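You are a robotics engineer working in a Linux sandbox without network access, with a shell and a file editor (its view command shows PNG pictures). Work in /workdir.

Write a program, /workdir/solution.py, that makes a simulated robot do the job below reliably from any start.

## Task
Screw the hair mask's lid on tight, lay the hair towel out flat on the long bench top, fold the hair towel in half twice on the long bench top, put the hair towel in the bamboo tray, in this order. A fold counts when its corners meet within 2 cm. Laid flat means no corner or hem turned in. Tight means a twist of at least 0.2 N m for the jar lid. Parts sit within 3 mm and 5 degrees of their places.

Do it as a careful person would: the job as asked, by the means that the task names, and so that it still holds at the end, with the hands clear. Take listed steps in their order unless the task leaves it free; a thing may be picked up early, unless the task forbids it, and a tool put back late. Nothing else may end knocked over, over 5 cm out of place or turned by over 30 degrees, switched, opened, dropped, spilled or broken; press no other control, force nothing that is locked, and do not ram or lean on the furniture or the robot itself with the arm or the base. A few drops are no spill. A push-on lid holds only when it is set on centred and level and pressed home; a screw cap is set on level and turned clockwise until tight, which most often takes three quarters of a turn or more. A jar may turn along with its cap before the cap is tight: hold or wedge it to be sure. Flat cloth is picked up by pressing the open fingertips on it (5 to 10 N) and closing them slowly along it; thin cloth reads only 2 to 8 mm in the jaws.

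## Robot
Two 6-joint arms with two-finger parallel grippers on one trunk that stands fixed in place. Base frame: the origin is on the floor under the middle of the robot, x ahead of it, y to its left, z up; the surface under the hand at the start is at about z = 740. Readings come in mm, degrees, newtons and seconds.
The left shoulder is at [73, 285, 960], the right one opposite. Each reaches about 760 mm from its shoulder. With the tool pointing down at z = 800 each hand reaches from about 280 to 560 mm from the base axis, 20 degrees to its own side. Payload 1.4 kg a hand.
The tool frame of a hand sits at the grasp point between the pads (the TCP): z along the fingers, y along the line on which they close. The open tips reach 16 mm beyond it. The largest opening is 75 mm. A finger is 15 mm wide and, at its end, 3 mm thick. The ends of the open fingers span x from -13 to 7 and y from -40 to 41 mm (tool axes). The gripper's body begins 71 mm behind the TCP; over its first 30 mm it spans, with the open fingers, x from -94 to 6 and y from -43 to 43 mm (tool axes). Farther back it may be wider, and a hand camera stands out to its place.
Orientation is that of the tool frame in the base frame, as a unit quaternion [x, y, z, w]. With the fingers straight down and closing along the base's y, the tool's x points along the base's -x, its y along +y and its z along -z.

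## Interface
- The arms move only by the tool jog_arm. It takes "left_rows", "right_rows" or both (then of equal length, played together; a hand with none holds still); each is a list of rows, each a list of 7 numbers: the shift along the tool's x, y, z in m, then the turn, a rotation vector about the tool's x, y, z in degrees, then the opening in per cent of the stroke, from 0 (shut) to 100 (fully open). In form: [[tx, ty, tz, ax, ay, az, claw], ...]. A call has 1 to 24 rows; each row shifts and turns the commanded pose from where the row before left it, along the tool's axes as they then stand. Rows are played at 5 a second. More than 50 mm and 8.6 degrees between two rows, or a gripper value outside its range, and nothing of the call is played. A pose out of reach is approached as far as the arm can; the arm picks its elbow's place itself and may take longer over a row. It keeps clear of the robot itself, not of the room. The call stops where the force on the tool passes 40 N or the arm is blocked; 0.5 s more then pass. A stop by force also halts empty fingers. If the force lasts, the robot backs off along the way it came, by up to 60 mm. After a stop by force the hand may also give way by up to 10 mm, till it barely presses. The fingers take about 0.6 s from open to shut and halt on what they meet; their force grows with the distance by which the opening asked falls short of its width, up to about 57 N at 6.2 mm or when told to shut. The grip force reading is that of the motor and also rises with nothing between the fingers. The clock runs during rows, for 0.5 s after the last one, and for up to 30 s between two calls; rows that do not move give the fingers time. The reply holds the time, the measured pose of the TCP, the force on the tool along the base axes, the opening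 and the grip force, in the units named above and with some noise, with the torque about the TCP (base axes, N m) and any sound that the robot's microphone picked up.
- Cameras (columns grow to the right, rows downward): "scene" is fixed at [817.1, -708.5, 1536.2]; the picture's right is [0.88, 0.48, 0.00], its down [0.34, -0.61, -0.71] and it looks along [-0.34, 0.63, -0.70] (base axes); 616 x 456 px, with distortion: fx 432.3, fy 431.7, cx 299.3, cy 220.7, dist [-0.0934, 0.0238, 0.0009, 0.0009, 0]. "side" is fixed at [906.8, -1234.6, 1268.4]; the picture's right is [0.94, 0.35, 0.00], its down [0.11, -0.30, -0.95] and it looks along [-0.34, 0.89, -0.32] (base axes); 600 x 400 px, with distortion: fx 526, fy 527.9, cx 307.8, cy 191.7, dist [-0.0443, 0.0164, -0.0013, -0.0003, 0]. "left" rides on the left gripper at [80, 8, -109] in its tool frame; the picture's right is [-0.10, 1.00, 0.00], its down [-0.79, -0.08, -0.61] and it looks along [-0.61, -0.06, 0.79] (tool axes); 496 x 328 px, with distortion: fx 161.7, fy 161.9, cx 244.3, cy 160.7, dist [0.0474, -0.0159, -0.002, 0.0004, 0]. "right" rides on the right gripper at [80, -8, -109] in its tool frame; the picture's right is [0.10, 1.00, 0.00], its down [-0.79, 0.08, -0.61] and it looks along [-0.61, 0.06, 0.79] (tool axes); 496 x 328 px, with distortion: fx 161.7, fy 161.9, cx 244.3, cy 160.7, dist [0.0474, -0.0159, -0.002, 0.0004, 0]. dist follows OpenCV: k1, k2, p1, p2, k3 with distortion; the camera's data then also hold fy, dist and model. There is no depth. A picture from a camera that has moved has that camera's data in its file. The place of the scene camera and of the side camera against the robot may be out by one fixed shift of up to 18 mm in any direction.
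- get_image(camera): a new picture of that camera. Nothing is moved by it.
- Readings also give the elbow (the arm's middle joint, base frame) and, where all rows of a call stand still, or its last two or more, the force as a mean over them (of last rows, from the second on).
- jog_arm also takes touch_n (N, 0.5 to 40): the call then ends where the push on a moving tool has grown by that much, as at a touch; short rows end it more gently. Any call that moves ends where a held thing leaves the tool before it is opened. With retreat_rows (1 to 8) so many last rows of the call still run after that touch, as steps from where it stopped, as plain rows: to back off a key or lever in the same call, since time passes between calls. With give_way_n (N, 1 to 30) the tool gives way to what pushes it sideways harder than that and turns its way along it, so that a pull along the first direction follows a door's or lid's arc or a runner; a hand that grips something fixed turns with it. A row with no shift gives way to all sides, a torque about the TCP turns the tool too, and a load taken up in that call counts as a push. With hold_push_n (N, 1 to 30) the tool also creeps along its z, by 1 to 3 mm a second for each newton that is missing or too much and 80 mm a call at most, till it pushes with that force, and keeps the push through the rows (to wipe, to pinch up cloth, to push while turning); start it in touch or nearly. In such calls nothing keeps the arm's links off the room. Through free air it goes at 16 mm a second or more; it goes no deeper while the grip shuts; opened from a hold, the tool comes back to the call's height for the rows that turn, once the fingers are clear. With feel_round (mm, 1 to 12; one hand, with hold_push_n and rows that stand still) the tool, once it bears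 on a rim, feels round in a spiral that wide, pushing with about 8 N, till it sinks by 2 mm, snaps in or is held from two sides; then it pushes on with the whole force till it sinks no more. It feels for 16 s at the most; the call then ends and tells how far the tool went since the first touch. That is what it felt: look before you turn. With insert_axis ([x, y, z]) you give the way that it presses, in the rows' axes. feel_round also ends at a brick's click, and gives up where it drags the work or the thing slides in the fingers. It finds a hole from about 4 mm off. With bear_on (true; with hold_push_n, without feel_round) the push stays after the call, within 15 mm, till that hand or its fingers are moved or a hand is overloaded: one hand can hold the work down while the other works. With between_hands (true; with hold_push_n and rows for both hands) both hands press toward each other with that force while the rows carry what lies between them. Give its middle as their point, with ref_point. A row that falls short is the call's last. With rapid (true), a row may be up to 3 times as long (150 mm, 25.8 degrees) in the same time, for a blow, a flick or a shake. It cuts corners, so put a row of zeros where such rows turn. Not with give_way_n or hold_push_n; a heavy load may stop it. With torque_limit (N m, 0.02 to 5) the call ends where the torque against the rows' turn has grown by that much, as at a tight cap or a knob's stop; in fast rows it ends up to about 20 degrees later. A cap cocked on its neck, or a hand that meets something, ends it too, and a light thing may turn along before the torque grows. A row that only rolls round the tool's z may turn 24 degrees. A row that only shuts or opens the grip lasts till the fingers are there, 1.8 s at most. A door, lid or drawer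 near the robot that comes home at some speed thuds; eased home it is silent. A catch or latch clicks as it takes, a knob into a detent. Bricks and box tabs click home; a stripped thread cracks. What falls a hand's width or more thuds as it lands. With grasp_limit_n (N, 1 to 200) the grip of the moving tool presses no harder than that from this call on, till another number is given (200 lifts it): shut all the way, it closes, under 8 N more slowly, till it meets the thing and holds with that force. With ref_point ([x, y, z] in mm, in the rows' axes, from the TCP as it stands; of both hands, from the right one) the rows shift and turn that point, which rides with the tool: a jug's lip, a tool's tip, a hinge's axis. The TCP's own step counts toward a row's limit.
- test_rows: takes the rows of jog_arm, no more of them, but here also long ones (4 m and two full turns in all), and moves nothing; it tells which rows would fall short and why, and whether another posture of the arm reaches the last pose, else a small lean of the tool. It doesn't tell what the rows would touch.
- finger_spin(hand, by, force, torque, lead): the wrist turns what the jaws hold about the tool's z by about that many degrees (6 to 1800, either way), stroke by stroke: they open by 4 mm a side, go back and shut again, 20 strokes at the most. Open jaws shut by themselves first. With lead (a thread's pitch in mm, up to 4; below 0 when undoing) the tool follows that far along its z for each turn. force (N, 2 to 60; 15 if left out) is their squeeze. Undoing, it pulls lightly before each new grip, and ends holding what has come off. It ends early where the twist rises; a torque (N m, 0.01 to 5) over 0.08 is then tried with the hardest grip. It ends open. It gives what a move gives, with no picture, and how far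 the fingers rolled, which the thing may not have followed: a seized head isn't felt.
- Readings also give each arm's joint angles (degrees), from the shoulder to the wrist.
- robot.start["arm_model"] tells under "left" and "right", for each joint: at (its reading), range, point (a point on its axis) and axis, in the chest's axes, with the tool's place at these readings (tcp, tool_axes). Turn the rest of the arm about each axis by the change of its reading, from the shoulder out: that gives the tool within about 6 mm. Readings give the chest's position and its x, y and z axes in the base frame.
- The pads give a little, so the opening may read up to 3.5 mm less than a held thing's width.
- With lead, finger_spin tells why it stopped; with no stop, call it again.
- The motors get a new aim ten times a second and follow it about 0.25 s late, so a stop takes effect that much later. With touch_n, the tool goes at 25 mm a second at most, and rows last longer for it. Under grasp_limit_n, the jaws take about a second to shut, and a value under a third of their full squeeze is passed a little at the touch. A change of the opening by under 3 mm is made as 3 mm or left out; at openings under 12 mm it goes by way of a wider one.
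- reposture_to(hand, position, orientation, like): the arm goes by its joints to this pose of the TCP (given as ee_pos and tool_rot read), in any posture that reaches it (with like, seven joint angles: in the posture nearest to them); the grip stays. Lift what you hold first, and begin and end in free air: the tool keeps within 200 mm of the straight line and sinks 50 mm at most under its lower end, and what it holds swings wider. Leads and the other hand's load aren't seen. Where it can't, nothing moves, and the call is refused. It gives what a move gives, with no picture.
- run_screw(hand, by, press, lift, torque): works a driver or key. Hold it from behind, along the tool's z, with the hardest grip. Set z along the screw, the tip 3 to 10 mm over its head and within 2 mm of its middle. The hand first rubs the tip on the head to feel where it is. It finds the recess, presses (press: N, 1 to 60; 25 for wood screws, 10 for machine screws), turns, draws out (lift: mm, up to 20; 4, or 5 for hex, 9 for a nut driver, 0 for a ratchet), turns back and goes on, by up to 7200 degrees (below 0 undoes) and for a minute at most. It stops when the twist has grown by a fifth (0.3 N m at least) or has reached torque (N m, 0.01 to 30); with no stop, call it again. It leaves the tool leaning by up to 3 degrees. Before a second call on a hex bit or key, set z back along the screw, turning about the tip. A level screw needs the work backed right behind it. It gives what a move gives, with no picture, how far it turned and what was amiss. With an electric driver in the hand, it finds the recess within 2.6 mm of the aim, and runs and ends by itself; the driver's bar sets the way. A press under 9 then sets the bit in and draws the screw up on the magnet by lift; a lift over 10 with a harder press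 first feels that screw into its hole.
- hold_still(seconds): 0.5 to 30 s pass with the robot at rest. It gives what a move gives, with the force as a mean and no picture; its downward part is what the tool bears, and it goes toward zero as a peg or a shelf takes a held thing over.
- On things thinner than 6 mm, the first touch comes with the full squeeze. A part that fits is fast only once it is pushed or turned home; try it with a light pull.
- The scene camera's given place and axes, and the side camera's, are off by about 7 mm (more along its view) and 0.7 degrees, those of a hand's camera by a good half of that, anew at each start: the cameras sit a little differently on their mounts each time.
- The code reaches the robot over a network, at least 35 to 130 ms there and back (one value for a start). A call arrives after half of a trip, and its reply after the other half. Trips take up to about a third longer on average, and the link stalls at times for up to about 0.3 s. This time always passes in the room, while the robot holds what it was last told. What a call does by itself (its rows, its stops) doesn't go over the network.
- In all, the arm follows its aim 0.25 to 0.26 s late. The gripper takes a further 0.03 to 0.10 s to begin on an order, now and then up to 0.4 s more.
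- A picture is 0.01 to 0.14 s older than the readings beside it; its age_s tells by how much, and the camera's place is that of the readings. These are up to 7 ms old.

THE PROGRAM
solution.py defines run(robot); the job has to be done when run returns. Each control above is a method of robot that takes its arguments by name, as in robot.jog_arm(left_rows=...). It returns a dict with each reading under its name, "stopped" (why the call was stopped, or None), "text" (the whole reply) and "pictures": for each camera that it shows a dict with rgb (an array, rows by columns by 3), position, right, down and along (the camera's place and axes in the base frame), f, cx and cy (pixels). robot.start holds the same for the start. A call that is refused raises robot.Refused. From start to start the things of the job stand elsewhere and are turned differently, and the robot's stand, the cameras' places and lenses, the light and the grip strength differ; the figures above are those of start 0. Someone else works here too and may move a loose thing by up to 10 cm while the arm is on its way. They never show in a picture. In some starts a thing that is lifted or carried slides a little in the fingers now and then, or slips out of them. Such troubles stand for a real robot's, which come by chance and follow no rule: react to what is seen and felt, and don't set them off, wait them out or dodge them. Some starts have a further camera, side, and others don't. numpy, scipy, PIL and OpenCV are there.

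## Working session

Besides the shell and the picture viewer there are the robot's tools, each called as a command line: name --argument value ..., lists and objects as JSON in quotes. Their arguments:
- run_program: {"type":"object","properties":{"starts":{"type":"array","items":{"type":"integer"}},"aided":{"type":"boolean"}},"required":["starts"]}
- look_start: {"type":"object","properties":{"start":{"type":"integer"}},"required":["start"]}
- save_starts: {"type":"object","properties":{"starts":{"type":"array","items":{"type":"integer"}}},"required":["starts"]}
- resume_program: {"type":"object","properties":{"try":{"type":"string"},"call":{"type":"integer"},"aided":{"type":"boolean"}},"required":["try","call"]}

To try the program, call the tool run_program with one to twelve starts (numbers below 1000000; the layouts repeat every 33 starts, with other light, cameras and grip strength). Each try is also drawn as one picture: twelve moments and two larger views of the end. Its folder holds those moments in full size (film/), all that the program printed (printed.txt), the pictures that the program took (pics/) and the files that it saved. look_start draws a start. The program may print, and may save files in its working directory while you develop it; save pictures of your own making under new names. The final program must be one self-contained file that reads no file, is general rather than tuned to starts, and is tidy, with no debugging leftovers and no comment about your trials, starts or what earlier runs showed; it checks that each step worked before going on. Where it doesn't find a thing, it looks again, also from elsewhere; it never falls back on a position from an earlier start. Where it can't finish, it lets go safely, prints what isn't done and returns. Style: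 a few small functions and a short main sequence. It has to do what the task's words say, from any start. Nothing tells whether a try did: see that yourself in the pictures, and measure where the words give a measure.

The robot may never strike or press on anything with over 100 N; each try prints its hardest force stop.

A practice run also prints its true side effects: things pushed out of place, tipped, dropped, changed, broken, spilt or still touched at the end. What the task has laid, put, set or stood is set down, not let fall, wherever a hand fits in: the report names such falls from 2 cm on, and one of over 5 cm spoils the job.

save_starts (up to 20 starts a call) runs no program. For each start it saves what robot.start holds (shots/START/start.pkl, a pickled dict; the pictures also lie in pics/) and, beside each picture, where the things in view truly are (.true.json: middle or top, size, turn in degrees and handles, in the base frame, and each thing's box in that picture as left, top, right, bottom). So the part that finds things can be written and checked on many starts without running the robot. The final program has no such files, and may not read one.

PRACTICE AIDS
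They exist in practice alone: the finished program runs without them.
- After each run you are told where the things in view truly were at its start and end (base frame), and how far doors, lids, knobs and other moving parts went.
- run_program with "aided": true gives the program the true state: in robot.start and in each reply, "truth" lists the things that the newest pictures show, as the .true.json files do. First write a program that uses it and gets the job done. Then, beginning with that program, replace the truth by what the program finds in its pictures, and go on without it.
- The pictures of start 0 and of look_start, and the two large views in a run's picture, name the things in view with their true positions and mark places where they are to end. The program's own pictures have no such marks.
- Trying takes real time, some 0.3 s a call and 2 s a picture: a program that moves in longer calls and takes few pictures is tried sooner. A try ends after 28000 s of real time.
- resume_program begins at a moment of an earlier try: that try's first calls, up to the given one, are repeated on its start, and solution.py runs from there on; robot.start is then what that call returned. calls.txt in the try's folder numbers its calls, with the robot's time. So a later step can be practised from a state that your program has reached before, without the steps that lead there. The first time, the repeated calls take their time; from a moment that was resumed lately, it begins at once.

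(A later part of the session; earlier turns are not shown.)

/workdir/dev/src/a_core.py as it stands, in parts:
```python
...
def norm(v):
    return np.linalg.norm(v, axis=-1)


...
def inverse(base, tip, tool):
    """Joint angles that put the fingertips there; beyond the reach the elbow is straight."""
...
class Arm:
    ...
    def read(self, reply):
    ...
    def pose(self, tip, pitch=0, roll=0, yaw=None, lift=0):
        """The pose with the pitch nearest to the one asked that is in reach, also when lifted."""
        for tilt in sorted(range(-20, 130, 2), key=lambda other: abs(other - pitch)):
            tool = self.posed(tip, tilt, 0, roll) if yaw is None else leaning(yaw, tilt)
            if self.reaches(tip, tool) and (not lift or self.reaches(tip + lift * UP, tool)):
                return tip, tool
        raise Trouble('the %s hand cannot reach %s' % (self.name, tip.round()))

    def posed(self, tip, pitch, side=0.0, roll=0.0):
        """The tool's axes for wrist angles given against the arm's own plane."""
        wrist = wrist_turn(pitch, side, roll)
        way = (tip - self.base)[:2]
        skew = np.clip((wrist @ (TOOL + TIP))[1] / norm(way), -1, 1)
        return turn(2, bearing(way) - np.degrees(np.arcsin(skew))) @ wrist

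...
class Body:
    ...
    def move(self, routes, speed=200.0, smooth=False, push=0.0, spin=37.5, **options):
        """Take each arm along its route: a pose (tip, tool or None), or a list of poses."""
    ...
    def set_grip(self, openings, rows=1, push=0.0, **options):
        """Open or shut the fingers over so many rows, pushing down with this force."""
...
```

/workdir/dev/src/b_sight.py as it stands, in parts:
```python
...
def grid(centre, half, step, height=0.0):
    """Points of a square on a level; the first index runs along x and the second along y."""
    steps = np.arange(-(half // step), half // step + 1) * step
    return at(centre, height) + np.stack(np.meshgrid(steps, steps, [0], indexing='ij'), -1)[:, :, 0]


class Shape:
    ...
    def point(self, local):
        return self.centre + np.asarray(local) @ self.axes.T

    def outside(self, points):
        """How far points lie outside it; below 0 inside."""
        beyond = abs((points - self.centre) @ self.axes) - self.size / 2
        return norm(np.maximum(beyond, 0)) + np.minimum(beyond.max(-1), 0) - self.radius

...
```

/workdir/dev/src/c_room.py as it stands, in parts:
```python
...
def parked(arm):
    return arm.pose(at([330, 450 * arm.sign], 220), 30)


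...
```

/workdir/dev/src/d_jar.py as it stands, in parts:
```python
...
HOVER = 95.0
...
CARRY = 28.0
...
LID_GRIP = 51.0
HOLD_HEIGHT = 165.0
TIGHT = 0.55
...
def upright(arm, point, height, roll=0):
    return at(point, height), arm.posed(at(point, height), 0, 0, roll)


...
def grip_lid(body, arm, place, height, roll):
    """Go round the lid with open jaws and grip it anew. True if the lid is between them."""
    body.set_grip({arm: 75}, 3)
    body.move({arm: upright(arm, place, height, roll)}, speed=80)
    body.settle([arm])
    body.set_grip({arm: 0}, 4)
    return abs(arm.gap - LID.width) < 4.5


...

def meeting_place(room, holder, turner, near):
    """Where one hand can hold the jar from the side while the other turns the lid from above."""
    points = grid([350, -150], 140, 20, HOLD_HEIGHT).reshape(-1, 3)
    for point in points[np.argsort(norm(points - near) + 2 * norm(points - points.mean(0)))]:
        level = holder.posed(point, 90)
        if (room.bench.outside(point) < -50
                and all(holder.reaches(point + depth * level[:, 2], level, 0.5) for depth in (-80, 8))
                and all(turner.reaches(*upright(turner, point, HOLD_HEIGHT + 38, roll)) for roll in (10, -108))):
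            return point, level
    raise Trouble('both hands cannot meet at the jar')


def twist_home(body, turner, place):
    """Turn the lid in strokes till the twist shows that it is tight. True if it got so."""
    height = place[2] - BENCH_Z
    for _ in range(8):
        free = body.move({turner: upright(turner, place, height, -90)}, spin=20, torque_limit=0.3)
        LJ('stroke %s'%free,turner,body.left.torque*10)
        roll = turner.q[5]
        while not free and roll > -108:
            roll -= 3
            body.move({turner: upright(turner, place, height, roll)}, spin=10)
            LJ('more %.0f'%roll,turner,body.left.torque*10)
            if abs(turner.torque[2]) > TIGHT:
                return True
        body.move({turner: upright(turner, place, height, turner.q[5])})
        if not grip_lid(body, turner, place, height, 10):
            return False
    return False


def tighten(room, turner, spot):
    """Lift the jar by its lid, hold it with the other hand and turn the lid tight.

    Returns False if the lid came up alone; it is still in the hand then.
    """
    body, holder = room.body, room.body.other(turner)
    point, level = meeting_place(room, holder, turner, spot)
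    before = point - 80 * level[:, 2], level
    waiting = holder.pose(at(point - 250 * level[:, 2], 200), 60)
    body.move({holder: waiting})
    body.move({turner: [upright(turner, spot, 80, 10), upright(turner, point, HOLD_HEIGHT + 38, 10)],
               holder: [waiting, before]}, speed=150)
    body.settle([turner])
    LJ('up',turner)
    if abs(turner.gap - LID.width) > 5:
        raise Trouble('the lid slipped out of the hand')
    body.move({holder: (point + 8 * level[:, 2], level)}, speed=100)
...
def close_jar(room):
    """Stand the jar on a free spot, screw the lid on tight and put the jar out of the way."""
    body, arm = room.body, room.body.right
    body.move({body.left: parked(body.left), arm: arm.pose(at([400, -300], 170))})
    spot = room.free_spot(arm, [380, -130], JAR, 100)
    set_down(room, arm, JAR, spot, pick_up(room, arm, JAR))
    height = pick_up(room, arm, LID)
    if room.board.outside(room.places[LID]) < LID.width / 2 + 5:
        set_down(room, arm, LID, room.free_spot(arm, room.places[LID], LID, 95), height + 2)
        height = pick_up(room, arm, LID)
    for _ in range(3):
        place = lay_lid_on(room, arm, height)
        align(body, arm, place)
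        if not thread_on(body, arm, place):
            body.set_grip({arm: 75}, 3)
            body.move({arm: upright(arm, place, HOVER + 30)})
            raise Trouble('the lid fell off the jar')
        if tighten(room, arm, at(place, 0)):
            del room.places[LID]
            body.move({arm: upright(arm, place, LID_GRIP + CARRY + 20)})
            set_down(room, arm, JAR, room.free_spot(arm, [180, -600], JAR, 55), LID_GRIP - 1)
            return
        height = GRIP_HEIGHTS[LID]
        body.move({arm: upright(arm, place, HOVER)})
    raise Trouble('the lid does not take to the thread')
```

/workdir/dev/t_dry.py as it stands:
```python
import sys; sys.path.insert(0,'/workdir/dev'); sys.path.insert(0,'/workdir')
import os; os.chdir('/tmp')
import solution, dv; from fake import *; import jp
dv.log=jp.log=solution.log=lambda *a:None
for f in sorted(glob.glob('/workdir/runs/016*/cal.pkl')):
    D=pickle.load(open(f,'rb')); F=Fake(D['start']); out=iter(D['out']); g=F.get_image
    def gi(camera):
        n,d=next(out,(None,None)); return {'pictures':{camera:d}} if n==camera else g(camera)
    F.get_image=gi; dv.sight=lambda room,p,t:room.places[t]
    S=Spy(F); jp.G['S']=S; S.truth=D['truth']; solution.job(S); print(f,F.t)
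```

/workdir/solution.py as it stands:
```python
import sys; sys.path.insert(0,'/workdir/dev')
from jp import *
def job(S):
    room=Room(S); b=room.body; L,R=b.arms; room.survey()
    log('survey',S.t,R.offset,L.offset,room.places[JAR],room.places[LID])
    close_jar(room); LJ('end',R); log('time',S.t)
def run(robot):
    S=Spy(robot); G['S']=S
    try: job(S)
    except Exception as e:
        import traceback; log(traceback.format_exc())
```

```bash
cd /workdir; python3 - <<'E'
p='dev/src/d_jar.py'; s=open(p).read()
a=s.index("def meeting_place"); b=s.index("def twist_home")
s=s[:a]+'''def meeting_place(room, holder, turner):
    """Where one hand can hold the jar from the side while the other turns the lid from above."""
    def leeway(point):
        poses = {holder: (point, holder.posed(point, 90)), turner: upright(turner, point, HOLD_HEIGHT + 38)}
        return min(-25 - room.bench.outside(point),
                   *(arm.leeway(inverse(arm.base, *pose)) for arm, pose in poses.items()))

    wish = at([370, -150], HOLD_HEIGHT)
    points = grid(wish, 100, 10, HOLD_HEIGHT).reshape(-1, 3)
    return max(points, key=lambda point: min(leeway(point), 5) - norm(point - wish) / 40)


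'''+s[b:]
s=s.replace('''    point, level = meeting_place(room, holder, turner, spot)
    before = point - 80 * level[:, 2], level
''','''    point = meeting_place(room, holder, turner)
    level = holder.pose(point, 90)[1]
    before = holder.pose(point - 80 * level[:, 2], 90)
''')
s=s.replace("HOLD_HEIGHT = 165.0","HOLD_HEIGHT = 170.0")
s=s.replace("waiting = holder.pose(at(point - 250 * level[:, 2], 200), 60)","waiting = holder.pose(at(point - 220 * level[:, 2], 200), 60)")
open(p,'w').write(s)
E
export OMP_NUM_THREADS=1 OPENBLAS_NUM_THREADS=1; time python3 dev/t_dry.py 2>&1 | tail -12
```

```text
/workdir/runs/016_start10/cal.pkl 196.40000000000015
/workdir/runs/016_start14/cal.pkl 215.40000000000012
/workdir/runs/016_start17/cal.pkl 210.60000000000014
/workdir/runs/016_start2/cal.pkl 215.80000000000015
/workdir/runs/016_start20/cal.pkl 196.60000000000008
/workdir/runs/016_start26/cal.pkl 193.8000000000001
/workdir/runs/016_start6/cal.pkl 210.2000000000001
/workdir/runs/016_start7/cal.pkl 213.00000000000009
real	1m1.662s
user	0m59.357s
sys	0m2.287s
```

run_program --starts '[10,9,22,28,0,13]' --aided true

```text
start 10: the program ran to its end; ended at 223 s after 160 calls; force stops 0; side effects: mask lid is still touched; picture: runs/019_start10/film.png
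truly, at the start (base frame, mm): hair mask jar middle [414.0, 65.0, 776.0], turned -121.0 degrees; jar lid middle [377.0, -88.0, 747.0], turned 45.0 degrees; hair towel middle [666.0, 90.0, 762.0], its own corners [[552.0, 134.0, 743.0], [663.0, 196.0, 743.0], [671.0, 181.0, 752.0], [705.0, -10.0, 743.0]], 27% lying open; long bench top top [353.0, 474.0, 740.0], turned -45.0 degrees; towel basket top [97.0, 501.0, 745.0], turned -38.0 degrees; jar board middle [431.0, -1.0, 744.0], turned -47.0 degrees; bamboo tray middle [97.0, 501.0, 755.0], turned -38.0 degrees
truly, at the end (base frame, mm): hair mask jar middle [408.0, -100.0, 918.0], turned 20.0 degrees; jar lid middle [408.0, -100.0, 943.0], turned -62.0 degrees; hair towel middle [666.0, 90.0, 762.0], its own corners [[552.0, 134.0, 743.0], [663.0, 196.0, 743.0], [671.0, 181.0, 752.0], [705.0, -10.0, 743.0]], 27% lying open; long bench top top [353.0, 474.0, 740.0], turned -45.0 degrees; towel basket top [97.0, 501.0, 745.0], turned -38.0 degrees; jar board middle [431.0, -1.0, 744.0], turned -47.0 degrees; bamboo tray middle [97.0, 501.0, 755.0], turned -38.0 degrees

start 9: the program ran to its end; ended at 184 s after 137 calls; force stops 0; side effects: mask lid is still touched; picture: runs/019_start9/film.png
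truly, at the start (base frame, mm): hair mask jar middle [354.0, -219.0, 768.0], turned 123.0 degrees; jar lid middle [288.0, -556.0, 747.0], turned 78.0 degrees; hair towel middle [643.0, -456.0, 760.0], its own corners [[649.0, -340.0, 743.0], [745.0, -419.0, 743.0], [739.0, -438.0, 759.0], [559.0, -532.0, 743.0]], 29% lying open; long bench top top [635.0, 35.0, 740.0], turned -90.0 degrees; towel basket top [458.0, 187.0, 745.0], turned -89.0 degrees; bamboo tray middle [458.0, 187.0, 755.0], turned -89.0 degrees; jar board middle [373.0, -387.0, 744.0], turned -123.0 degrees
truly, at the end (base frame, mm): hair mask jar middle [409.0, -118.0, 812.0], turned 143.0 degrees; jar lid middle [409.0, -118.0, 838.0], turned -174.0 degrees; hair towel middle [643.0, -456.0, 760.0], its own corners [[649.0, -340.0, 743.0], [745.0, -419.0, 743.0], [739.0, -438.0, 759.0], [559.0, -532.0, 743.0]], 29% lying open; long bench top top [635.0, 35.0, 740.0], turned -90.0 degrees; towel basket top [458.0, 187.0, 745.0], turned -89.0 degrees; jar board middle [373.0, -387.0, 744.0], turned -123.0 degrees; bamboo tray middle [458.0, 187.0, 755.0], turned -89.0 degrees

start 22: the program ran to its end; ended at 151 s after 112 calls; force stops 0; side effects: mask lid is still touched; picture: runs/019_start22/film.png
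truly, at the start (base frame, mm): hair mask jar middle [339.0, -205.0, 768.0], turned 48.0 degrees; jar lid middle [280.0, -573.0, 747.0], turned 13.0 degrees; hair towel middle [517.0, -473.0, 760.0], its own corners [[457.0, -374.0, 743.0], [579.0, -375.0, 743.0], [578.0, -400.0, 764.0], [404.0, -544.0, 764.0]], 29% lying open; long bench top top [585.0, -15.0, 740.0], turned -90.0 degrees; towel basket top [387.0, 171.0, 745.0], turned -96.0 degrees; jar board middle [303.0, -418.0, 744.0], turned -65.0 degrees; bamboo tray middle [387.0, 171.0, 755.0], turned -96.0 degrees
truly, at the end (base frame, mm): hair mask jar middle [385.0, -140.0, 768.0], turned 119.0 degrees; jar lid middle [385.0, -140.0, 794.0], turned 140.0 degrees; hair towel middle [517.0, -473.0, 760.0], its own corners [[457.0, -374.0, 743.0], [579.0, -375.0, 743.0], [578.0, -400.0, 764.0], [404.0, -544.0, 764.0]], 29% lying open; long bench top top [585.0, -15.0, 740.0], turned -90.0 degrees; towel basket top [387.0, 171.0, 745.0], turned -96.0 degrees; bamboo tray middle [387.0, 171.0, 755.0], turned -96.0 degrees; jar board middle [303.0, -418.0, 744.0], turned -65.0 degrees

start 28: the program ran to its end; ended at 216 s after 169 calls; force stops 0; side effects: none; picture: runs/019_start28/film.png
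truly, at the start (base frame, mm): hair mask jar middle [365.0, -345.0, 772.0], turned 159.0 degrees; jar lid middle [207.0, -204.0, 747.0], turned 166.0 degrees; hair towel middle [544.0, -362.0, 760.0], its own corners [[472.0, -268.0, 743.0], [599.0, -265.0, 743.0], [665.0, -326.0, 753.0], [523.0, -480.0, 743.0]], 29% lying open; long bench top top [585.0, 135.0, 740.0], turned -90.0 degrees; towel basket top [416.0, 309.0, 745.0], turned -101.0 degrees; jar board middle [315.0, -256.0, 744.0], turned -101.0 degrees; bamboo tray middle [416.0, 309.0, 755.0], turned -101.0 degrees
truly, at the end (base frame, mm): hair mask jar middle [337.0, -65.0, 768.0], turned 177.0 degrees; jar lid middle [339.0, -40.0, 769.0], turned 172.0 degrees; hair towel middle [544.0, -362.0, 760.0], its own corners [[472.0, -268.0, 743.0], [599.0, -265.0, 743.0], [665.0, -326.0, 753.0], [523.0, -480.0, 743.0]], 29% lying open; long bench top top [585.0, 135.0, 740.0], turned -90.0 degrees; towel basket top [416.0, 309.0, 745.0], turned -101.0 degrees; jar board middle [315.0, -256.0, 744.0], turned -101.0 degrees; bamboo tray middle [416.0, 309.0, 755.0], turned -101.0 degrees

start 0: the program ran to its end; ended at 167 s after 122 calls; force stops 0; side effects: mask lid is still touched; picture: runs/019_start0/film.png
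truly, at the start (base frame, mm): hair mask jar middle [503.0, -192.0, 768.0], turned -104.0 degrees; jar lid middle [346.0, -233.0, 755.0], turned 155.0 degrees; hair towel middle [625.0, -387.0, 758.0], its own corners [[570.0, -276.0, 743.0], [698.0, -297.0, 743.0], [675.0, -343.0, 749.0], [553.0, -541.0, 743.0]], 33% lying open; long bench top top [635.0, 135.0, 740.0], turned -90.0 degrees; towel basket top [437.0, 317.0, 745.0], turned -86.0 degrees; jar board middle [333.0, -288.0, 744.0], turned -88.0 degrees; bamboo tray middle [437.0, 317.0, 755.0], turned -86.0 degrees
truly, at the end (base frame, mm): hair mask jar middle [381.0, -112.0, 768.0], turned 2.0 degrees; jar lid middle [381.0, -112.0, 794.0], turned -140.0 degrees; hair towel middle [625.0, -387.0, 758.0], its own corners [[570.0, -276.0, 743.0], [698.0, -297.0, 743.0], [675.0, -343.0, 749.0], [553.0, -541.0, 743.0]], 33% lying open; long bench top top [635.0, 135.0, 740.0], turned -90.0 degrees; towel basket top [437.0, 317.0, 745.0], turned -86.0 degrees; jar board middle [333.0, -288.0, 744.0], turned -88.0 degrees; bamboo tray middle [437.0, 317.0, 755.0], turned -86.0 degrees

start 13: the program ran to its end; ended at 227 s after 162 calls; force stops 0; side effects: none; picture: runs/019_start13/film.png
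truly, at the start (base frame, mm): hair mask jar middle [363.0, -487.0, 768.0], turned 156.0 degrees; jar lid middle [368.0, -353.0, 753.0], turned -7.0 degrees; hair towel middle [632.0, -355.0, 760.0], its own corners [[559.0, -262.0, 743.0], [686.0, -261.0, 743.0], [757.0, -326.0, 752.0], [597.0, -461.0, 750.0]], 28% lying open; long bench top top [635.0, 135.0, 740.0], turned -90.0 degrees; towel basket top [472.0, 290.0, 745.0], turned -104.0 degrees; jar board middle [343.0, -277.0, 744.0], turned -111.0 degrees; bamboo tray middle [472.0, 290.0, 755.0], turned -104.0 degrees
truly, at the end (base frame, mm): hair mask jar middle [272.0, -529.0, 768.0], turned -130.0 degrees; jar lid middle [272.0, -529.0, 792.0], turned -135.0 degrees; hair towel middle [632.0, -355.0, 760.0], its own corners [[559.0, -262.0, 743.0], [686.0, -261.0, 743.0], [757.0, -326.0, 752.0], [597.0, -461.0, 750.0]], 28% lying open; long bench top top [635.0, 135.0, 740.0], turned -90.0 degrees; towel basket top [472.0, 290.0, 745.0], turned -104.0 degrees; jar board middle [335.0, -278.0, 744.0], turned -115.0 degrees; bamboo tray middle [472.0, 290.0, 755.0], turned -104.0 degrees
```

```bash
cd /workdir; for s in 10 9 22 0 28; do echo == $s; tail -n 14 runs/019_start$s/log.txt | cut -c1-190 | grep -v "^ *[~^]\+$" | tail -n 9; done; echo; grep -E "more|stroke" runs/019_start13/log.txt | cut -c1-190
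```

```text
== 10
    if tighten(room, arm, at(place, 0)):
  File "/workdir/dev/src/d_jar.py", line 219, in tighten
    body.move({holder: [before, waiting, parked(holder)]})
  File "/workdir/dev/src/a_core.py", line 290, in move
    return self.play(paths, **options)
  File "/workdir/dev/src/a_core.py", line 257, in play
    raise Trouble('the arms cannot follow their way')
dv.Trouble: the arms cannot follow their way

== 9
    try: job(S)
  File "solution.py", line 6, in job
    close_jar(room); LJ('end',R); log('time',S.t)
  File "/workdir/dev/src/d_jar.py", line 237, in close_jar
    place = lay_lid_on(room, arm, height)
  File "/workdir/dev/src/d_jar.py", line 111, in lay_lid_on
    raise Trouble('the jar is not where it was set down')
dv.Trouble: the jar is not where it was set down

== 22
    if tighten(room, arm, at(place, 0)):
  File "/workdir/dev/src/d_jar.py", line 202, in tighten
    body.move({holder: waiting})
  File "/workdir/dev/src/a_core.py", line 290, in move
    return self.play(paths, **options)
  File "/workdir/dev/src/a_core.py", line 257, in play
    raise Trouble('the arms cannot follow their way')
dv.Trouble: the arms cannot follow their way

== 0
    if tighten(room, arm, at(place, 0)):
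  File "/workdir/dev/src/d_jar.py", line 202, in tighten
    body.move({holder: waiting})
  File "/workdir/dev/src/a_core.py", line 290, in move
    return self.play(paths, **options)
  File "/workdir/dev/src/a_core.py", line 257, in play
    raise Trouble('the arms cannot follow their way')
dv.Trouble: the arms cannot follow their way

== 28
    try: job(S)
  File "solution.py", line 6, in job
    close_jar(room); LJ('end',R); log('time',S.t)
  File "/workdir/dev/src/d_jar.py", line 243, in close_jar
    if tighten(room, arm, at(place, 0)):
  File "/workdir/dev/src/d_jar.py", line 222, in tighten
    raise Trouble('the lid does not get tight')
dv.Trouble: the lid does not get tight


stroke True [139] lid-jar [-1. -1. 25.] tilts 2 2 yaws -32.0 -56.0 jar-tip [0.5 3.7] tip [ 372.5 -151.7  204.8] roll -90.0 Tz 0.12 gap 56.8 [ 0.2 -2.1 -0.2]
stroke False [146] lid-jar [ 0.  0. 25.] tilts 2 2 yaws -55.0 -57.0 jar-tip [4.5 1.5] tip [ 366.5 -149.5  205.3] roll -10.6 Tz -0.07 gap 56.6 [-0.4 -0.1  0.1]
more -14 [147] lid-jar [ 0.  0. 24.] tilts 1 1 yaws -56.0 -57.0 jar-tip [3.5 1.9] tip [ 367.5 -149.9  205.1] roll -11.6 Tz 0.39 gap 56.6 [-0.6  0.9 -2.5]
more -17 [148] lid-jar [-1.  0. 24.] tilts 1 1 yaws -59.0 -57.0 jar-tip [4.  2.1] tip [ 367.  -150.1  205. ] roll -14.2 Tz 0.41 gap 56.6 [-0.9  1.2 -2.7]
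more -20 [149] lid-jar [-1.  0. 25.] tilts 1 1 yaws -62.0 -57.0 jar-tip [4.5 1.8] tip [ 366.5 -149.8  205.5] roll -16.7 Tz 0.48 gap 56.6 [-0.4  1.5 -3.1]
more -23 [150] lid-jar [-1.  0. 25.] tilts 1 1 yaws -63.0 -58.0 jar-tip [3.9 1.7] tip [ 364.1 -151.7  205.6] roll -17.8 Tz 0.82 gap 56.6 [-1.3  2.1 -6.4]
```

```bash
cd /workdir; for s in 10 22 0; do echo == $s; grep TEXT runs/019_start$s/log.txt | cut -c1-200 | sed 's/out of reach, approached as far as the arm can//' | head -4; done; for s in 9 28 10; do echo == $s;  grep -v "^ \|^Trace" runs/019_start$s/log.txt | cut -c1-170 | tail -n 12; done
```

```text
== 10
   TEXT 109 left hand : row 6 (row 6: the arm would meet the robot's body; short by 11.0 mm and 3.0 degrees)
   TEXT 110 left hand : row 1 (row 1: the arm would meet the robot's body; short by 39.0 mm and 8.0 degrees)
   TEXT 111 left hand : row 1 (row 1: the arm would meet the robot's body; short by 47.0 mm and 8.0 degrees)
   TEXT 112 left hand : row 1 (row 1: the arm would meet the robot's body; short by 49.0 mm and 8.0 degrees)
== 22
   TEXT 104 left hand : row 6 (row 6: the arm would meet the robot's body; short by 9.0 mm and 2.0 degrees)
   TEXT 105 left hand : row 1 (row 1: the arm would meet the robot's body; short by 38.0 mm and 9.0 degrees)
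   TEXT 106 left hand : row 1 (row 1: the arm would meet the robot's body; short by 51.0 mm and 9.0 degrees)
   TEXT 107 left hand : row 1 (row 1: the arm would meet the robot's body; short by 49.0 mm and 9.0 degrees)
== 0
   TEXT 114 left hand : row 6 (row 6: the arm would meet the robot's body; short by 11.0 mm and 3.0 degrees)
   TEXT 115 left hand : row 1 (row 1: the arm would meet the robot's body; short by 40.0 mm and 8.0 degrees)
   TEXT 116 left hand : row 1 (row 1: the arm would meet the robot's body; short by 49.0 mm and 9.0 degrees)
   TEXT 117 left hand : row 1 (row 1: the arm would meet the robot's body; short by 51.0 mm and 8.0 degrees)
== 9
clamp [66] lid-jar [ 0.  0. 29.] tilts 0 0 yaws 153.0 131.0 jar-tip [-7.4 -2.9] tip [ 378.4 -132.1   31.6] roll 0.0 Tz -0.01 gap 74.9 
clamp [71] lid-jar [ 0.  0. 29.] tilts 0 0 yaws 153.0 131.0 jar-tip [-6.7 -2.1] tip [ 377.7 -132.9   33.3] roll 90.4 Tz -0.02 gap 75.0 
clamp [74] lid-jar [ 0.  0. 29.] tilts 0 0 yaws 153.0 131.0 jar-tip [-6.8 -2.5] tip [ 375.8 -132.5   32.3] roll 44.6 Tz 0.01 gap 75.0 
clamp [78] lid-jar [ 0.  0. 29.] tilts 0 0 yaws 153.0 131.0 jar-tip [-8.5 -3.9] tip [ 378.5 -132.1   32.3] roll -0.2 Tz 0.00 gap 75.0 
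grip [82] lid-jar [ 0. -1. 29.] tilts 0 0 yaws 153.0 131.0 jar-tip [-7.  -1.3] tip [ 377.  -133.7   53. ] roll 0.2 Tz 0.00 gap 56.6 
turned [88] lid-jar [-1.  0. 27.] tilts 1 1 yaws 46.0 -145.0 jar-tip [-3.6 -2.7] tip [ 374.6 -133.3   50.2] roll -100.2 Tz 0.04 gap 56.6 
turned [99] lid-jar [ 0.  0. 26.] tilts 1 1 yaws -162.0 -150.0 jar-tip [-4.6 -1.7] tip [ 374.6 -135.3   50. ] roll -100.3 Tz 0.04 gap 56.6 
up [117] lid-jar [ 0. -1. 26.] tilts 1 1 yaws -164.0 -152.0 jar-tip [-7.1  3.7] tip [ 370.1 -150.7  208.3] roll 9.9 Tz 0.06 gap 56.6 
holder 0.0
lay: jar None None lid [ 5.1  0.  -2.5] [11.1  1.6]
dv.Trouble: the jar is not where it was set down

== 28
clamp [95] lid-jar [ 0.  0. 29.] tilts 0 0 yaws 171.0 -162.0 jar-tip [ 0.5 -2.7] tip [375.5 -94.3  31.5] roll 90.1 Tz 0.01 gap 75.1 
clamp [98] lid-jar [ 0.  0. 29.] tilts 0 0 yaws 171.0 -162.0 jar-tip [ 0.6 -0.4] tip [376.4 -96.6  32.4] roll 44.9 Tz -0.04 gap 75.1 
clamp [101] lid-jar [ 0.  0. 29.] tilts 0 0 yaws 171.0 -162.0 jar-tip [ 2.2 -0.6] tip [374.8 -96.4  32.7] roll -0.3 Tz 0.03 gap 75.1 
grip [106] lid-jar [ 0.  0. 29.] tilts 0 0 yaws 171.0 -162.0 jar-tip [ 2.2 -1.7] tip [374.8 -95.3  51.6] roll 0.2 Tz -0.03 gap 57.0 
turned [112] lid-jar [ 0.  0. 27.] tilts 0 0 yaws 65.0 -77.0 jar-tip [ 1.3 -4.2] tip [375.7 -94.8  49.9] roll -100.0 Tz -0.03 gap 57.0 
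turned [120] lid-jar [ 1.  1. 26.] tilts 2 2 yaws -143.0 -107.0 jar-tip [-0.8 -1.4] tip [372.8 -94.6  48.9] roll -100.4 Tz 0.05 gap 57.0 
up [138] lid-jar [ 0.  0. 25.] tilts 0 0 yaws -147.0 -111.0 jar-tip [-1.9 -1.4] tip [ 369.9 -149.6  207.1] roll 10.1 Tz 0.05 gap 56.6 
holder 55.5
stroke True [147] lid-jar [ 0.  1. 25.] tilts 3 3 yaws 105.0 -120.0 jar-tip [-1.5 -1.6] tip [ 372.5 -161.4  203.5] roll -89.4 Tz 0.10 gap 56.6 [-1.8  0.8 -0.1]
set jar gap 74.7 obj-tip [-39.2  27.7 -26.4] tilt 89 tip [376.2 -92.7  54.4] miss [0.8 2.3 5.4]
dv.Trouble: the lid does not get tight

== 10
turned [95] lid-jar [-1.  1. 28.] tilts 1 1 yaws -41.0 50.0 jar-tip [ 4.3 -9.8] tip [292.7  27.8  52.4] roll -99.9 Tz 0.05 gap 57.0 
turned [105] lid-jar [ 0.  1. 26.] tilts 1 1 yaws 113.0 44.0 jar-tip [  3.9 -11.4] tip [290.1  31.4  50.2] roll -100.1 Tz 0.06 gap 57.0 
up [126] lid-jar [ 0.  0. 26.] tilts 0 0 yaws 89.0 20.0 jar-tip [ 3.1 -4.8] tip [ 399.9 -100.2  206.5] roll 9.9 Tz 0.03 gap 56.6 
holder 54.4
stroke True [132] lid-jar [-1.  0. 25.] tilts 2 2 yaws -17.0 20.0 jar-tip [ 2.4 -2.5] tip [405.6 -97.5 205.8] roll -89.7 Tz 0.10 gap 56.6 [-0.4 -0.2  0.1]
stroke False [141] lid-jar [-1.  0. 24.] tilts 1 1 yaws -56.0 20.0 jar-tip [10.6 -3.2] tip [398.4 -95.8 204.4] roll -25.7 Tz -0.13 gap 56.6 [-0.1 -0.1  1.3]
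more -29 [142] lid-jar [-1.  0. 25.] tilts 1 2 yaws -56.0 20.0 jar-tip [ 9.7 -2. ] tip [398.3 -98.  207.6] roll -26.6 Tz 0.44 gap 56.6 [-0.4  0.7 -2.9]
more -32 [143] lid-jar [ 0.  1. 24.] tilts 1 1 yaws -59.0 20.0 jar-tip [ 9.3 -2.9] tip [397.7 -98.1 206.6] roll -28.9 Tz 0.42 gap 56.6 [ 0.2  2.6 -3. ]
more -35 [144] lid-jar [-1.  0. 25.] tilts 1 1 yaws -62.0 19.0 jar-tip [ 9.4 -3.1] tip [397.6 -97.9 206.3] roll -32.0 Tz 0.39 gap 56.6 [-2.3 -0.7 -2.9]
more -38 [145] lid-jar [-1.  1. 25.] tilts 1 1 yaws -64.0 19.0 jar-tip [ 9.2 -3.8] tip [395.8 -99.2 206.2] roll -33.4 Tz 0.63 gap 56.6 [-1.8  0.9 -4.6]
dv.Trouble: the arms cannot follow their way
```

```bash
cd /workdir; ls runs/019_start28/film | head -20; python3 - <<'E'
import cv2,numpy as np,glob
ims=[cv2.imread(sorted(glob.glob('/workdir/runs/019_start%d/film/*.png'%s))[i]) for s,i in((28,9),(28,10),(10,10),(22,11))]
ims=[cv2.resize(i,(700,500)) for i in ims]
cv2.imwrite('/tmp/a.png',np.vstack([np.hstack(ims[:2]),np.hstack(ims[2:])]))
E
```

```text
00_0s.png
01_19s.png
02_33s.png
03_48s.png
04_64s.png
05_81s.png
06_92s.png
07_113s.png
08_140s.png
09_168s.png
10_187s.png
11_216s.png
```

View /tmp/a.png

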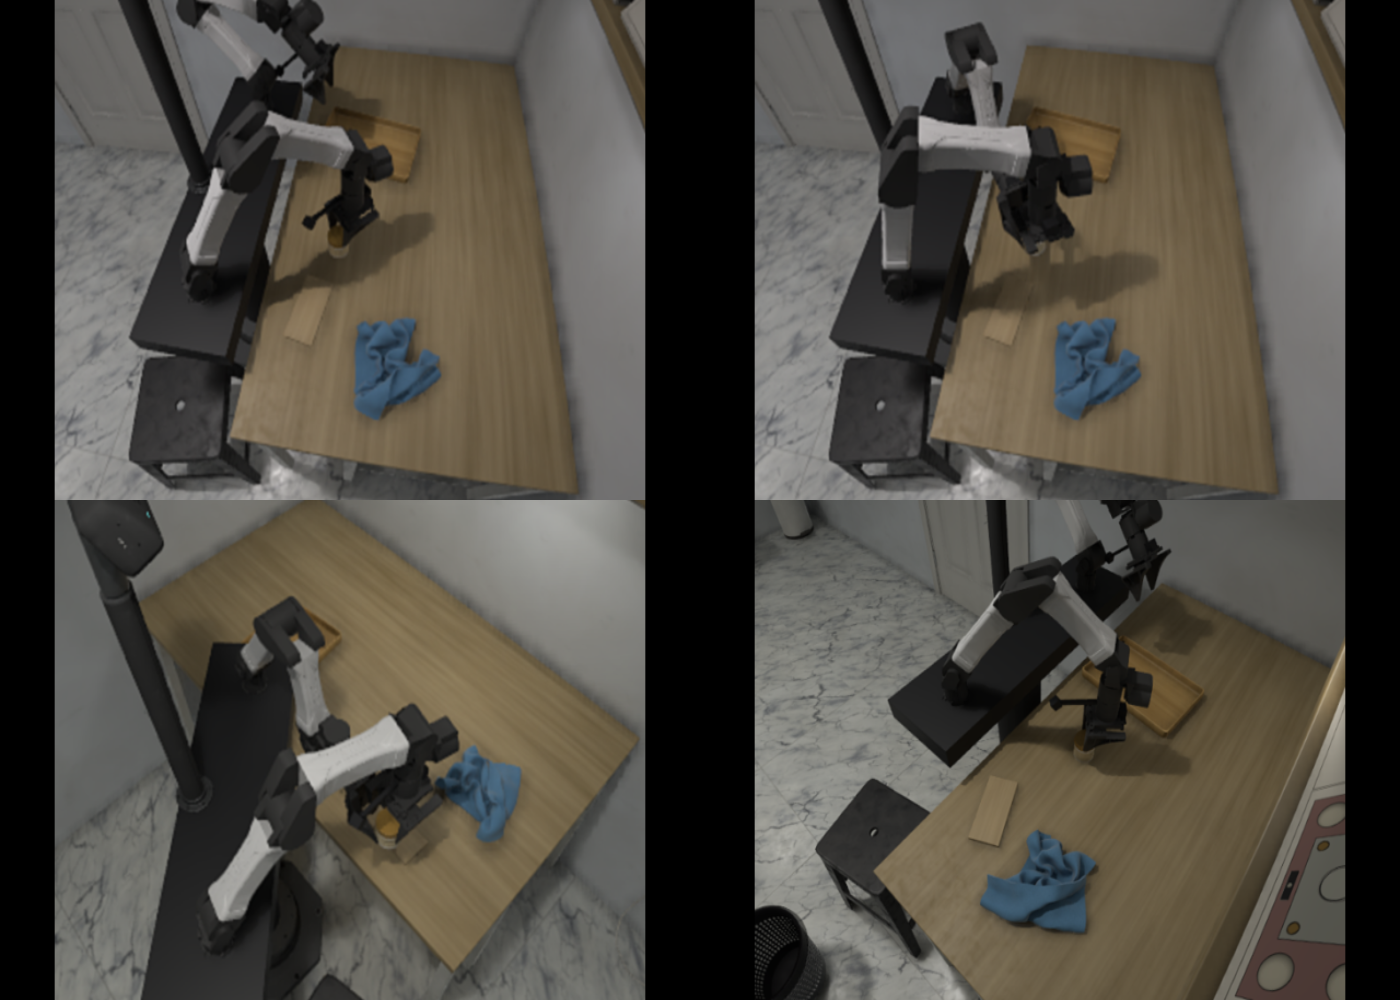

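```bash
cd /workdir; for s in 28 9; do echo == $s; grep -A40 "^up" runs/019_start$s/log.txt | grep -E "STOP|TEXT" | cut -c1-220 | sed 's/out of reach, approached as far as the arm can//' | head -12; grep -B12 "^up" runs/019_start$s/log.txt | grep -E "STOP|TEXT" | cut -c1-220 | sed 's/out of reach, approached as far as the arm can//' | head -3; done; sed -n '147,160p' runs/019_start28/calls.txt | cut -c1-200
```

```text
== 28
   TEXT 139 left hand : row 1 (row 1: the arm would meet the robot's body; short by 50.0 mm and 9.0 degrees)
   TEXT 157 left hand : row 13 (row 13: the arm would meet the robot's body; short by 20.0 mm and 5.0 degrees)
   TEXT 158 left hand : row 1 (row 1: the arm would meet the robot's body; short by 49.0 mm and 8.0 degrees)
   TEXT 159 left hand : row 1 (row 1: the arm would meet the robot's body; short by 48.0 mm and 9.0 degrees)
   TEXT 160 left hand : row 1 (row 1: the arm would meet the robot's body; short by 51.0 mm and 8.0 degrees)
   TEXT 161 left hand : row 1 (row 1: the arm would meet the robot's body; short by 48.0 mm and 9.0 degrees)
   TEXT 162 left hand : row 1 (row 1: the arm would meet the robot's body; short by 50.0 mm and 8.0 degrees)
   TEXT 163 left hand : row 1 (row 1: the arm would meet the robot's body; short by 50.0 mm and 8.0 degrees)
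   TEXT 164 left hand : row 1 (row 1: the arm would meet the robot's body; short by 49.0 mm and 8.0 degrees)
   TEXT 126 left hand : row 1 (row 1: the arm would meet the robot's body; short by 47.0 mm and 8.0 degrees)
   TEXT 127 left hand : row 1 (row 1: the arm would meet the robot's body; short by 51.0 mm and 8.0 degrees)
   TEXT 128 left hand : row 1 (row 1: the arm would meet the robot's body; short by 49.0 mm and 9.0 degrees)
== 9
   TEXT 118 left hand : row 1 (row 1: the arm would meet the robot's body; short by 50.0 mm and 8.0 degrees)
   TEXT 119 left hand : row 1 (row 1: the arm would meet the robot's body; short by 50.0 mm and 9.0 degrees)
   TEXT 120 left hand : row 1 (row 1: the arm would meet the robot's body; short by 48.0 mm and 9.0 degrees)
   TEXT 105 left hand : row 1 (row 1: the arm would meet the robot's body; short by 50.0 mm and 8.0 degrees)
   TEXT 106 left hand : row 1 (row 1: the arm would meet the robot's body; short by 47.0 mm and 9.0 degrees)
   TEXT 107 left hand : row 1 (row 1: the arm would meet the robot's body; short by 50.0 mm and 9.0 degrees)
147 188.2 s jog_arm
148 188.9 s jog_arm
149 190.9 s jog_arm
150 194.4 s jog_arm
151 195.2 s jog_arm
152 195.9 s jog_arm
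153 196.7 s jog_arm
154 198.7 s jog_arm
155 199.4 s jog_arm
156 200.8 s jog_arm
157 204.0 s jog_arm
158 204.7 s jog_arm
159 205.5 s jog_arm
160 206.2 s jog_arm
```

```bash
cd /workdir; python3 - <<'E'
p='dev/src/d_jar.py'; s=open(p).read()
s=s.replace('''    waiting = holder.pose(at(point - 220 * level[:, 2], 200), 60)
    body.move({holder: waiting})
    body.move({turner: [upright(turner, spot, 80, 10), upright(turner, point, HOLD_HEIGHT + 38, 10)],
               holder: [waiting, before]}, speed=150)
''','''    waiting = holder.pose(at([point[0] - 10, point[1] + 270 * holder.sign], 200), 60)
    body.move({holder: holder.pose(at([390, 300 * holder.sign], 220), 45)})
    body.move({turner: [upright(turner, spot, 80, 10), upright(turner, point, HOLD_HEIGHT + 38, 10)],
               holder: [waiting, before]}, speed=150)
''')
s=s.replace('''    body.set_grip({arm: 0}, 4)
    return abs''','''    body.set_grip({arm: 0}, 4)
    LJ('regrip',arm,(body.left.gap,body.left.tip))
    return abs''')
s=s.replace("body.move({holder: [before, waiting, parked(holder)]})","body.move({holder: [before, waiting]})")
s=s.replace("            body.move({arm: upright(arm, place, LID_GRIP + CARRY + 20)})\n","            body.move({body.left: parked(body.left), arm: upright(arm, place, LID_GRIP + CARRY + 20)})\n")
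s=s.replace("        body.move({arm: upright(arm, place, HOVER)})\n    raise","        body.move({body.left: parked(body.left), arm: upright(arm, place, HOVER)})\n    raise")
open(p,'w').write(s)
p='dev/src/c_room.py'; s=open(p).read()
s=s.replace("at([330, 450 * arm.sign], 220)","at([370, 450 * arm.sign], 220)")
open(p,'w').write(s)
E
```

```text
(no output)
```

run_program --starts '[10,9,22,28]' --aided true

```text
start 10: the program ran to its end; ended at 130 s after 106 calls; force stops 0; side effects: mask lid is still touched; picture: runs/020_start10/film.png
truly, at the start (base frame, mm): hair mask jar middle [414.0, 65.0, 776.0], turned -121.0 degrees; jar lid middle [377.0, -88.0, 747.0], turned 45.0 degrees; hair towel middle [666.0, 90.0, 762.0], its own corners [[552.0, 134.0, 743.0], [663.0, 196.0, 743.0], [671.0, 181.0, 752.0], [705.0, -10.0, 743.0]], 27% lying open; long bench top top [353.0, 474.0, 740.0], turned -45.0 degrees; towel basket top [97.0, 501.0, 745.0], turned -38.0 degrees; jar board middle [431.0, -1.0, 744.0], turned -47.0 degrees; bamboo tray middle [97.0, 501.0, 755.0], turned -38.0 degrees
truly, at the end (base frame, mm): hair mask jar middle [290.0, 30.0, 768.0], turned 68.0 degrees; jar lid middle [290.0, 30.0, 797.0], turned 168.0 degrees; hair towel middle [666.0, 90.0, 762.0], its own corners [[552.0, 134.0, 743.0], [663.0, 196.0, 743.0], [671.0, 181.0, 752.0], [705.0, -10.0, 743.0]], 27% lying open; long bench top top [353.0, 474.0, 740.0], turned -45.0 degrees; towel basket top [97.0, 501.0, 745.0], turned -38.0 degrees; jar board middle [431.0, -1.0, 744.0], turned -47.0 degrees; bamboo tray middle [97.0, 501.0, 755.0], turned -38.0 degrees

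start 9: the program ran to its end; ended at 209 s after 140 calls; force stops 0; side effects: none; picture: runs/020_start9/film.png
truly, at the start (base frame, mm): hair mask jar middle [354.0, -219.0, 768.0], turned 123.0 degrees; jar lid middle [288.0, -556.0, 747.0], turned 78.0 degrees; hair towel middle [643.0, -456.0, 760.0], its own corners [[649.0, -340.0, 743.0], [745.0, -419.0, 743.0], [739.0, -438.0, 759.0], [559.0, -532.0, 743.0]], 29% lying open; long bench top top [635.0, 35.0, 740.0], turned -90.0 degrees; towel basket top [458.0, 187.0, 745.0], turned -89.0 degrees; bamboo tray middle [458.0, 187.0, 755.0], turned -89.0 degrees; jar board middle [373.0, -387.0, 744.0], turned -123.0 degrees
truly, at the end (base frame, mm): hair mask jar middle [268.0, -601.0, 768.0], turned 137.0 degrees; jar lid middle [268.0, -601.0, 792.0], turned -25.0 degrees; hair towel middle [643.0, -456.0, 760.0], its own corners [[649.0, -340.0, 743.0], [745.0, -419.0, 743.0], [739.0, -438.0, 759.0], [559.0, -532.0, 743.0]], 29% lying open; long bench top top [635.0, 35.0, 740.0], turned -90.0 degrees; towel basket top [458.0, 187.0, 745.0], turned -89.0 degrees; jar board middle [373.0, -387.0, 744.0], turned -123.0 degrees; bamboo tray middle [458.0, 187.0, 755.0], turned -89.0 degrees

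start 22: the program ran to its end; ended at 200 s after 132 calls; force stops 0; side effects: none; picture: runs/020_start22/film.png
truly, at the start (base frame, mm): hair mask jar middle [339.0, -205.0, 768.0], turned 48.0 degrees; jar lid middle [280.0, -573.0, 747.0], turned 13.0 degrees; hair towel middle [517.0, -473.0, 760.0], its own corners [[457.0, -374.0, 743.0], [579.0, -375.0, 743.0], [578.0, -400.0, 764.0], [404.0, -544.0, 764.0]], 29% lying open; long bench top top [585.0, -15.0, 740.0], turned -90.0 degrees; towel basket top [387.0, 171.0, 745.0], turned -96.0 degrees; jar board middle [303.0, -418.0, 744.0], turned -65.0 degrees; bamboo tray middle [387.0, 171.0, 755.0], turned -96.0 degrees
truly, at the end (base frame, mm): hair mask jar middle [374.0, -154.0, 768.0], turned 107.0 degrees; jar lid middle [374.0, -154.0, 792.0], turned -21.0 degrees; hair towel middle [517.0, -473.0, 760.0], its own corners [[457.0, -374.0, 743.0], [579.0, -375.0, 743.0], [578.0, -400.0, 764.0], [404.0, -544.0, 764.0]], 29% lying open; long bench top top [585.0, -15.0, 740.0], turned -90.0 degrees; towel basket top [387.0, 171.0, 745.0], turned -96.0 degrees; jar board middle [303.0, -418.0, 744.0], turned -65.0 degrees; bamboo tray middle [387.0, 171.0, 755.0], turned -96.0 degrees

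start 28: the program ran to its end; ended at 172 s after 169 calls; force stops 2, the hardest at 40 N; side effects: none; picture: runs/020_start28/film.png
truly, at the start (base frame, mm): hair mask jar middle [365.0, -345.0, 772.0], turned 159.0 degrees; jar lid middle [207.0, -204.0, 747.0], turned 166.0 degrees; hair towel middle [544.0, -362.0, 760.0], its own corners [[472.0, -268.0, 743.0], [599.0, -265.0, 743.0], [665.0, -326.0, 753.0], [523.0, -480.0, 743.0]], 29% lying open; long bench top top [585.0, 135.0, 740.0], turned -90.0 degrees; towel basket top [416.0, 309.0, 745.0], turned -101.0 degrees; jar board middle [315.0, -256.0, 744.0], turned -101.0 degrees; bamboo tray middle [416.0, 309.0, 755.0], turned -101.0 degrees
truly, at the end (base frame, mm): hair mask jar middle [372.0, -93.0, 768.0], turned -158.0 degrees; jar lid middle [277.0, -136.0, 747.0], turned 93.0 degrees; hair towel middle [544.0, -362.0, 760.0], its own corners [[472.0, -268.0, 743.0], [599.0, -265.0, 743.0], [665.0, -326.0, 753.0], [523.0, -480.0, 743.0]], 29% lying open; long bench top top [585.0, 135.0, 740.0], turned -90.0 degrees; towel basket top [416.0, 309.0, 745.0], turned -101.0 degrees; jar board middle [315.0, -256.0, 744.0], turned -101.0 degrees; bamboo tray middle [416.0, 309.0, 755.0], turned -101.0 degrees
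```

```bash
cd /workdir; echo == 10; tail -n 22 runs/020_start10/log.txt | grep -v "^ *[~^]\+$" | cut -c1-180| sed 's/out of reach, approached as far as the arm can//' | grep -v "File\|^    " | tail -n 6; echo == 28; cut -c1-170 runs/020_start28/log.txt | grep -v "^ *[~^]\+$" | grep -v "File\|^    " | tail -n 32; echo == 22; grep -E "more|stroke|set|end" runs/020_start22/log.txt | cut -c1-170
```

```text
== 10
   TEXT 105 right hand : row 1 (row 1: the arm would meet the robot's body; short by 39.0 mm and 9.0 degrees)
   TEXT 106 right hand : row 1 (row 1: the arm would meet the robot's body; short by 36.0 mm and 9.0 degrees)
Traceback (most recent call last):
dv.Trouble: the arms cannot follow their way

== 28
   TEXT 84 right hand out of reach, approached as far as the arm can: row 1 (row 1: the arm would meet the robot's body; short by 48.0 mm and 2.0 degrees)
   TEXT 85 right hand out of reach, approached as far as the arm can: row 1 (row 1: the arm would meet the robot's body; short by 50.0 mm and 2.0 degrees)
   TEXT 86 right hand out of reach, approached as far as the arm can: row 1 (row 1: the arm would meet the robot's body; short by 50.0 mm and 2.0 degrees)
   TEXT 87 right hand out of reach, approached as far as the arm can: row 1 (row 1: the arm would meet the robot's body; short by 50.0 mm and 3.0 degrees)
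   TEXT 88 right hand out of reach, approached as far as the arm can: row 1 (row 1: the arm would meet the robot's body; short by 51.0 mm and 3.0 degrees)
   TEXT 89 right hand out of reach, approached as far as the arm can: row 1 (row 1: the arm would meet the robot's body; short by 50.0 mm and 3.0 degrees)
   TEXT 90 right hand out of reach, approached as far as the arm can: row 1 (row 1: the arm would meet the robot's body; short by 51.0 mm and 3.0 degrees)
   TEXT 91 right hand out of reach, approached as far as the arm can: row 1 (row 1: the arm would meet the robot's body; short by 49.0 mm and 3.0 degrees)
   TEXT 92 right hand out of reach, approached as far as the arm can: row 1 (row 1: the arm would meet the robot's body; short by 39.0 mm and 2.0 degrees)
   TEXT 93 right hand out of reach, approached as far as the arm can: row 1 (row 1: the arm would meet the robot's body; short by 38.0 mm and 2.0 degrees)
   TEXT 94 right hand out of reach, approached as far as the arm can: row 1 (row 1: the arm would meet the robot's body; short by 38.0 mm and 2.0 degrees)
   TEXT 95 right hand out of reach, approached as far as the arm can: row 1 (row 1: the arm would meet the robot's body; short by 38.0 mm and 1.0 degrees)
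gripped lid gap 0.0 obj-tip [  7.7  -1.  -48.5] tilt 0 tip [ 189.3 -191.    55.5] miss [-4.7 -3.4 53. ]
   TEXT 96 right hand out of reach, approached as far as the arm can: row 1 (row 1: the arm would meet the robot's body; short by 24.0 mm and 1.0 degrees)
   TEXT 97 right hand out of reach, approached as far as the arm can: row 1 (row 1: the arm would meet the robot's body; short by 12.0 mm and 1.0 degrees)
   TEXT 98 right hand out of reach, approached as far as the arm can: row 1 (row 1: the arm would meet the robot's body; short by 43.0 mm and 1.0 degrees)
   TEXT 99 right hand out of reach, approached as far as the arm can: row 1 (row 1: the arm would meet the robot's body; short by 41.0 mm and 1.0 degrees)
   TEXT 100 right hand out of reach, approached as far as the arm can: row 1 (row 1: the arm would meet the robot's body; short by 38.0 mm and 0.0 degrees)
seen lid [ 192.5 -188.9  740. ] [-4.5  3.1] height 2 tilt 0
gripped lid gap 53.6 obj-tip [ -9.7 -13.1   5. ] tilt 0 tip [ 201.7 -176.9    2. ] miss [ 9.2 12.1 -0.5]
lay: jar [372.8 -93.1 740. ] [-2.2  1.9] lid None None
lay: jar [372.8 -93.6 740. ] [-2.2  1.4] lid None None
over [129] lid-jar [-17.  -9.  42.] tilts 4 0 yaws 163.0 -159.0 jar-tip [ 2.5 -2.8] tip [372.5 -92.2  63.9] roll -0.1 Tz 0.03 gap 53.6 
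laid [132] lid-jar [-98. -41. -21.] tilts 180 0 yaws 93.0 -159.0 jar-tip [9.  1.2] tip [366.  -96.2  44.5] roll -0.5 Tz 0.03 gap 74.7 
clamp [139] lid-jar [-97. -43. -21.] tilts 180 0 yaws 93.0 -159.0 jar-tip [ 0.2 -1.8] tip [373.8 -91.2  31.6] roll -0.4 Tz -0.01 gap 75.1 
clamp [146] lid-jar [-94. -41. -21.] tilts 180 0 yaws 93.0 -158.0 jar-tip [ 0.2 -1.6] tip [370.8 -93.4  28.6] roll 89.5 Tz -0.02 gap 75.1 
clamp [153] lid-jar [-97. -41. -21.] tilts 180 0 yaws 93.0 -159.0 jar-tip [-0.1 -3.7] tip [374.1 -91.3  30.3] roll 45.1 Tz -0.03 gap 75.1 
clamp [160] lid-jar [-96. -42. -21.] tilts 180 0 yaws 93.0 -158.0 jar-tip [ 2.3 -2.3] tip [370.7 -91.7  28.4] roll 0.1 Tz -0.01 gap 75.1 
regrip [167] lid-jar [-95. -43. -21.] tilts 180 0 yaws 93.0 -158.0 jar-tip [1.9 0.5] tip [370.1 -93.5  47.2] roll -0.3 Tz -0.03 gap 49.2 (75.1, array([369.4, 451.1, 958.5
Traceback (most recent call last):
dv.Trouble: the lid fell off the jar

== 22
set jar gap 75.0 obj-tip [ 9.4 -5.2 16.7] tilt 0 tip [ 377.6 -130.8   11.3] miss [-2.4 -0.8 -3.7]
stroke True [108] lid-jar [ 0.  1. 25.] tilts 2 2 yaws 31.0 110.0 jar-tip [ 1.7 -1.8] tip [ 374.3 -151.2  206.7] roll -89.9 Tz 0.09 gap 56.3 [-1.7 -0.2 -0.1]
stroke False [114] lid-jar [-1.  1. 24.] tilts 2 2 yaws -10.0 109.0 jar-tip [ 6.9 -5.3] tip [ 368.1 -148.7  206.6] roll -27.1 Tz -0.05 gap 56.3 [-0.2 -0.1  0.2]
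more -30 [115] lid-jar [-1.  0. 25.] tilts 2 2 yaws -11.0 109.0 jar-tip [ 6.8 -4. ] tip [ 367.2 -150.   207.2] roll -28.3 Tz 0.30 gap 56.3 [-0.2  1.  -2.1]
more -33 [116] lid-jar [-1.  0. 25.] tilts 2 2 yaws -14.0 109.0 jar-tip [ 6.2 -4.4] tip [ 367.8 -149.6  207.2] roll -30.8 Tz 0.40 gap 56.3 [-1.6  1.1 -2.7]
more -36 [117] lid-jar [ 0.  1. 24.] tilts 2 2 yaws -17.0 108.0 jar-tip [ 5.  -4.4] tip [ 367.  -150.6  206.8] roll -33.4 Tz 0.46 gap 56.3 [-2.2  2.  -4.1]
more -39 [118] lid-jar [ 0.  1. 24.] tilts 2 2 yaws -20.0 108.0 jar-tip [ 4.9 -4.4] tip [ 367.1 -150.6  207. ] roll -36.4 Tz 0.47 gap 56.3 [-1.5  1.2 -3.7]
more -42 [119] lid-jar [ 0.  1. 24.] tilts 3 3 yaws -22.0 106.0 jar-tip [ 4.7 -4.6] tip [ 366.3 -151.4  207.1] roll -38.4 Tz 0.60 gap 56.3 [-1.8  1.1 -4.3]
set jar gap 74.6 obj-tip [155.6 444.  -17.6] tilt 0 tip [ 218.4 -598.    45.6] miss [-1.6  2.  -3.4]
end [132] lid-jar [ 0.  0. 24.] tilts 0 0 yaws -21.0 107.0 jar-tip [154.2 445.3] tip [ 219.8 -599.3   94.6] roll 0.1 Tz -0.06 gap 74.6 
```

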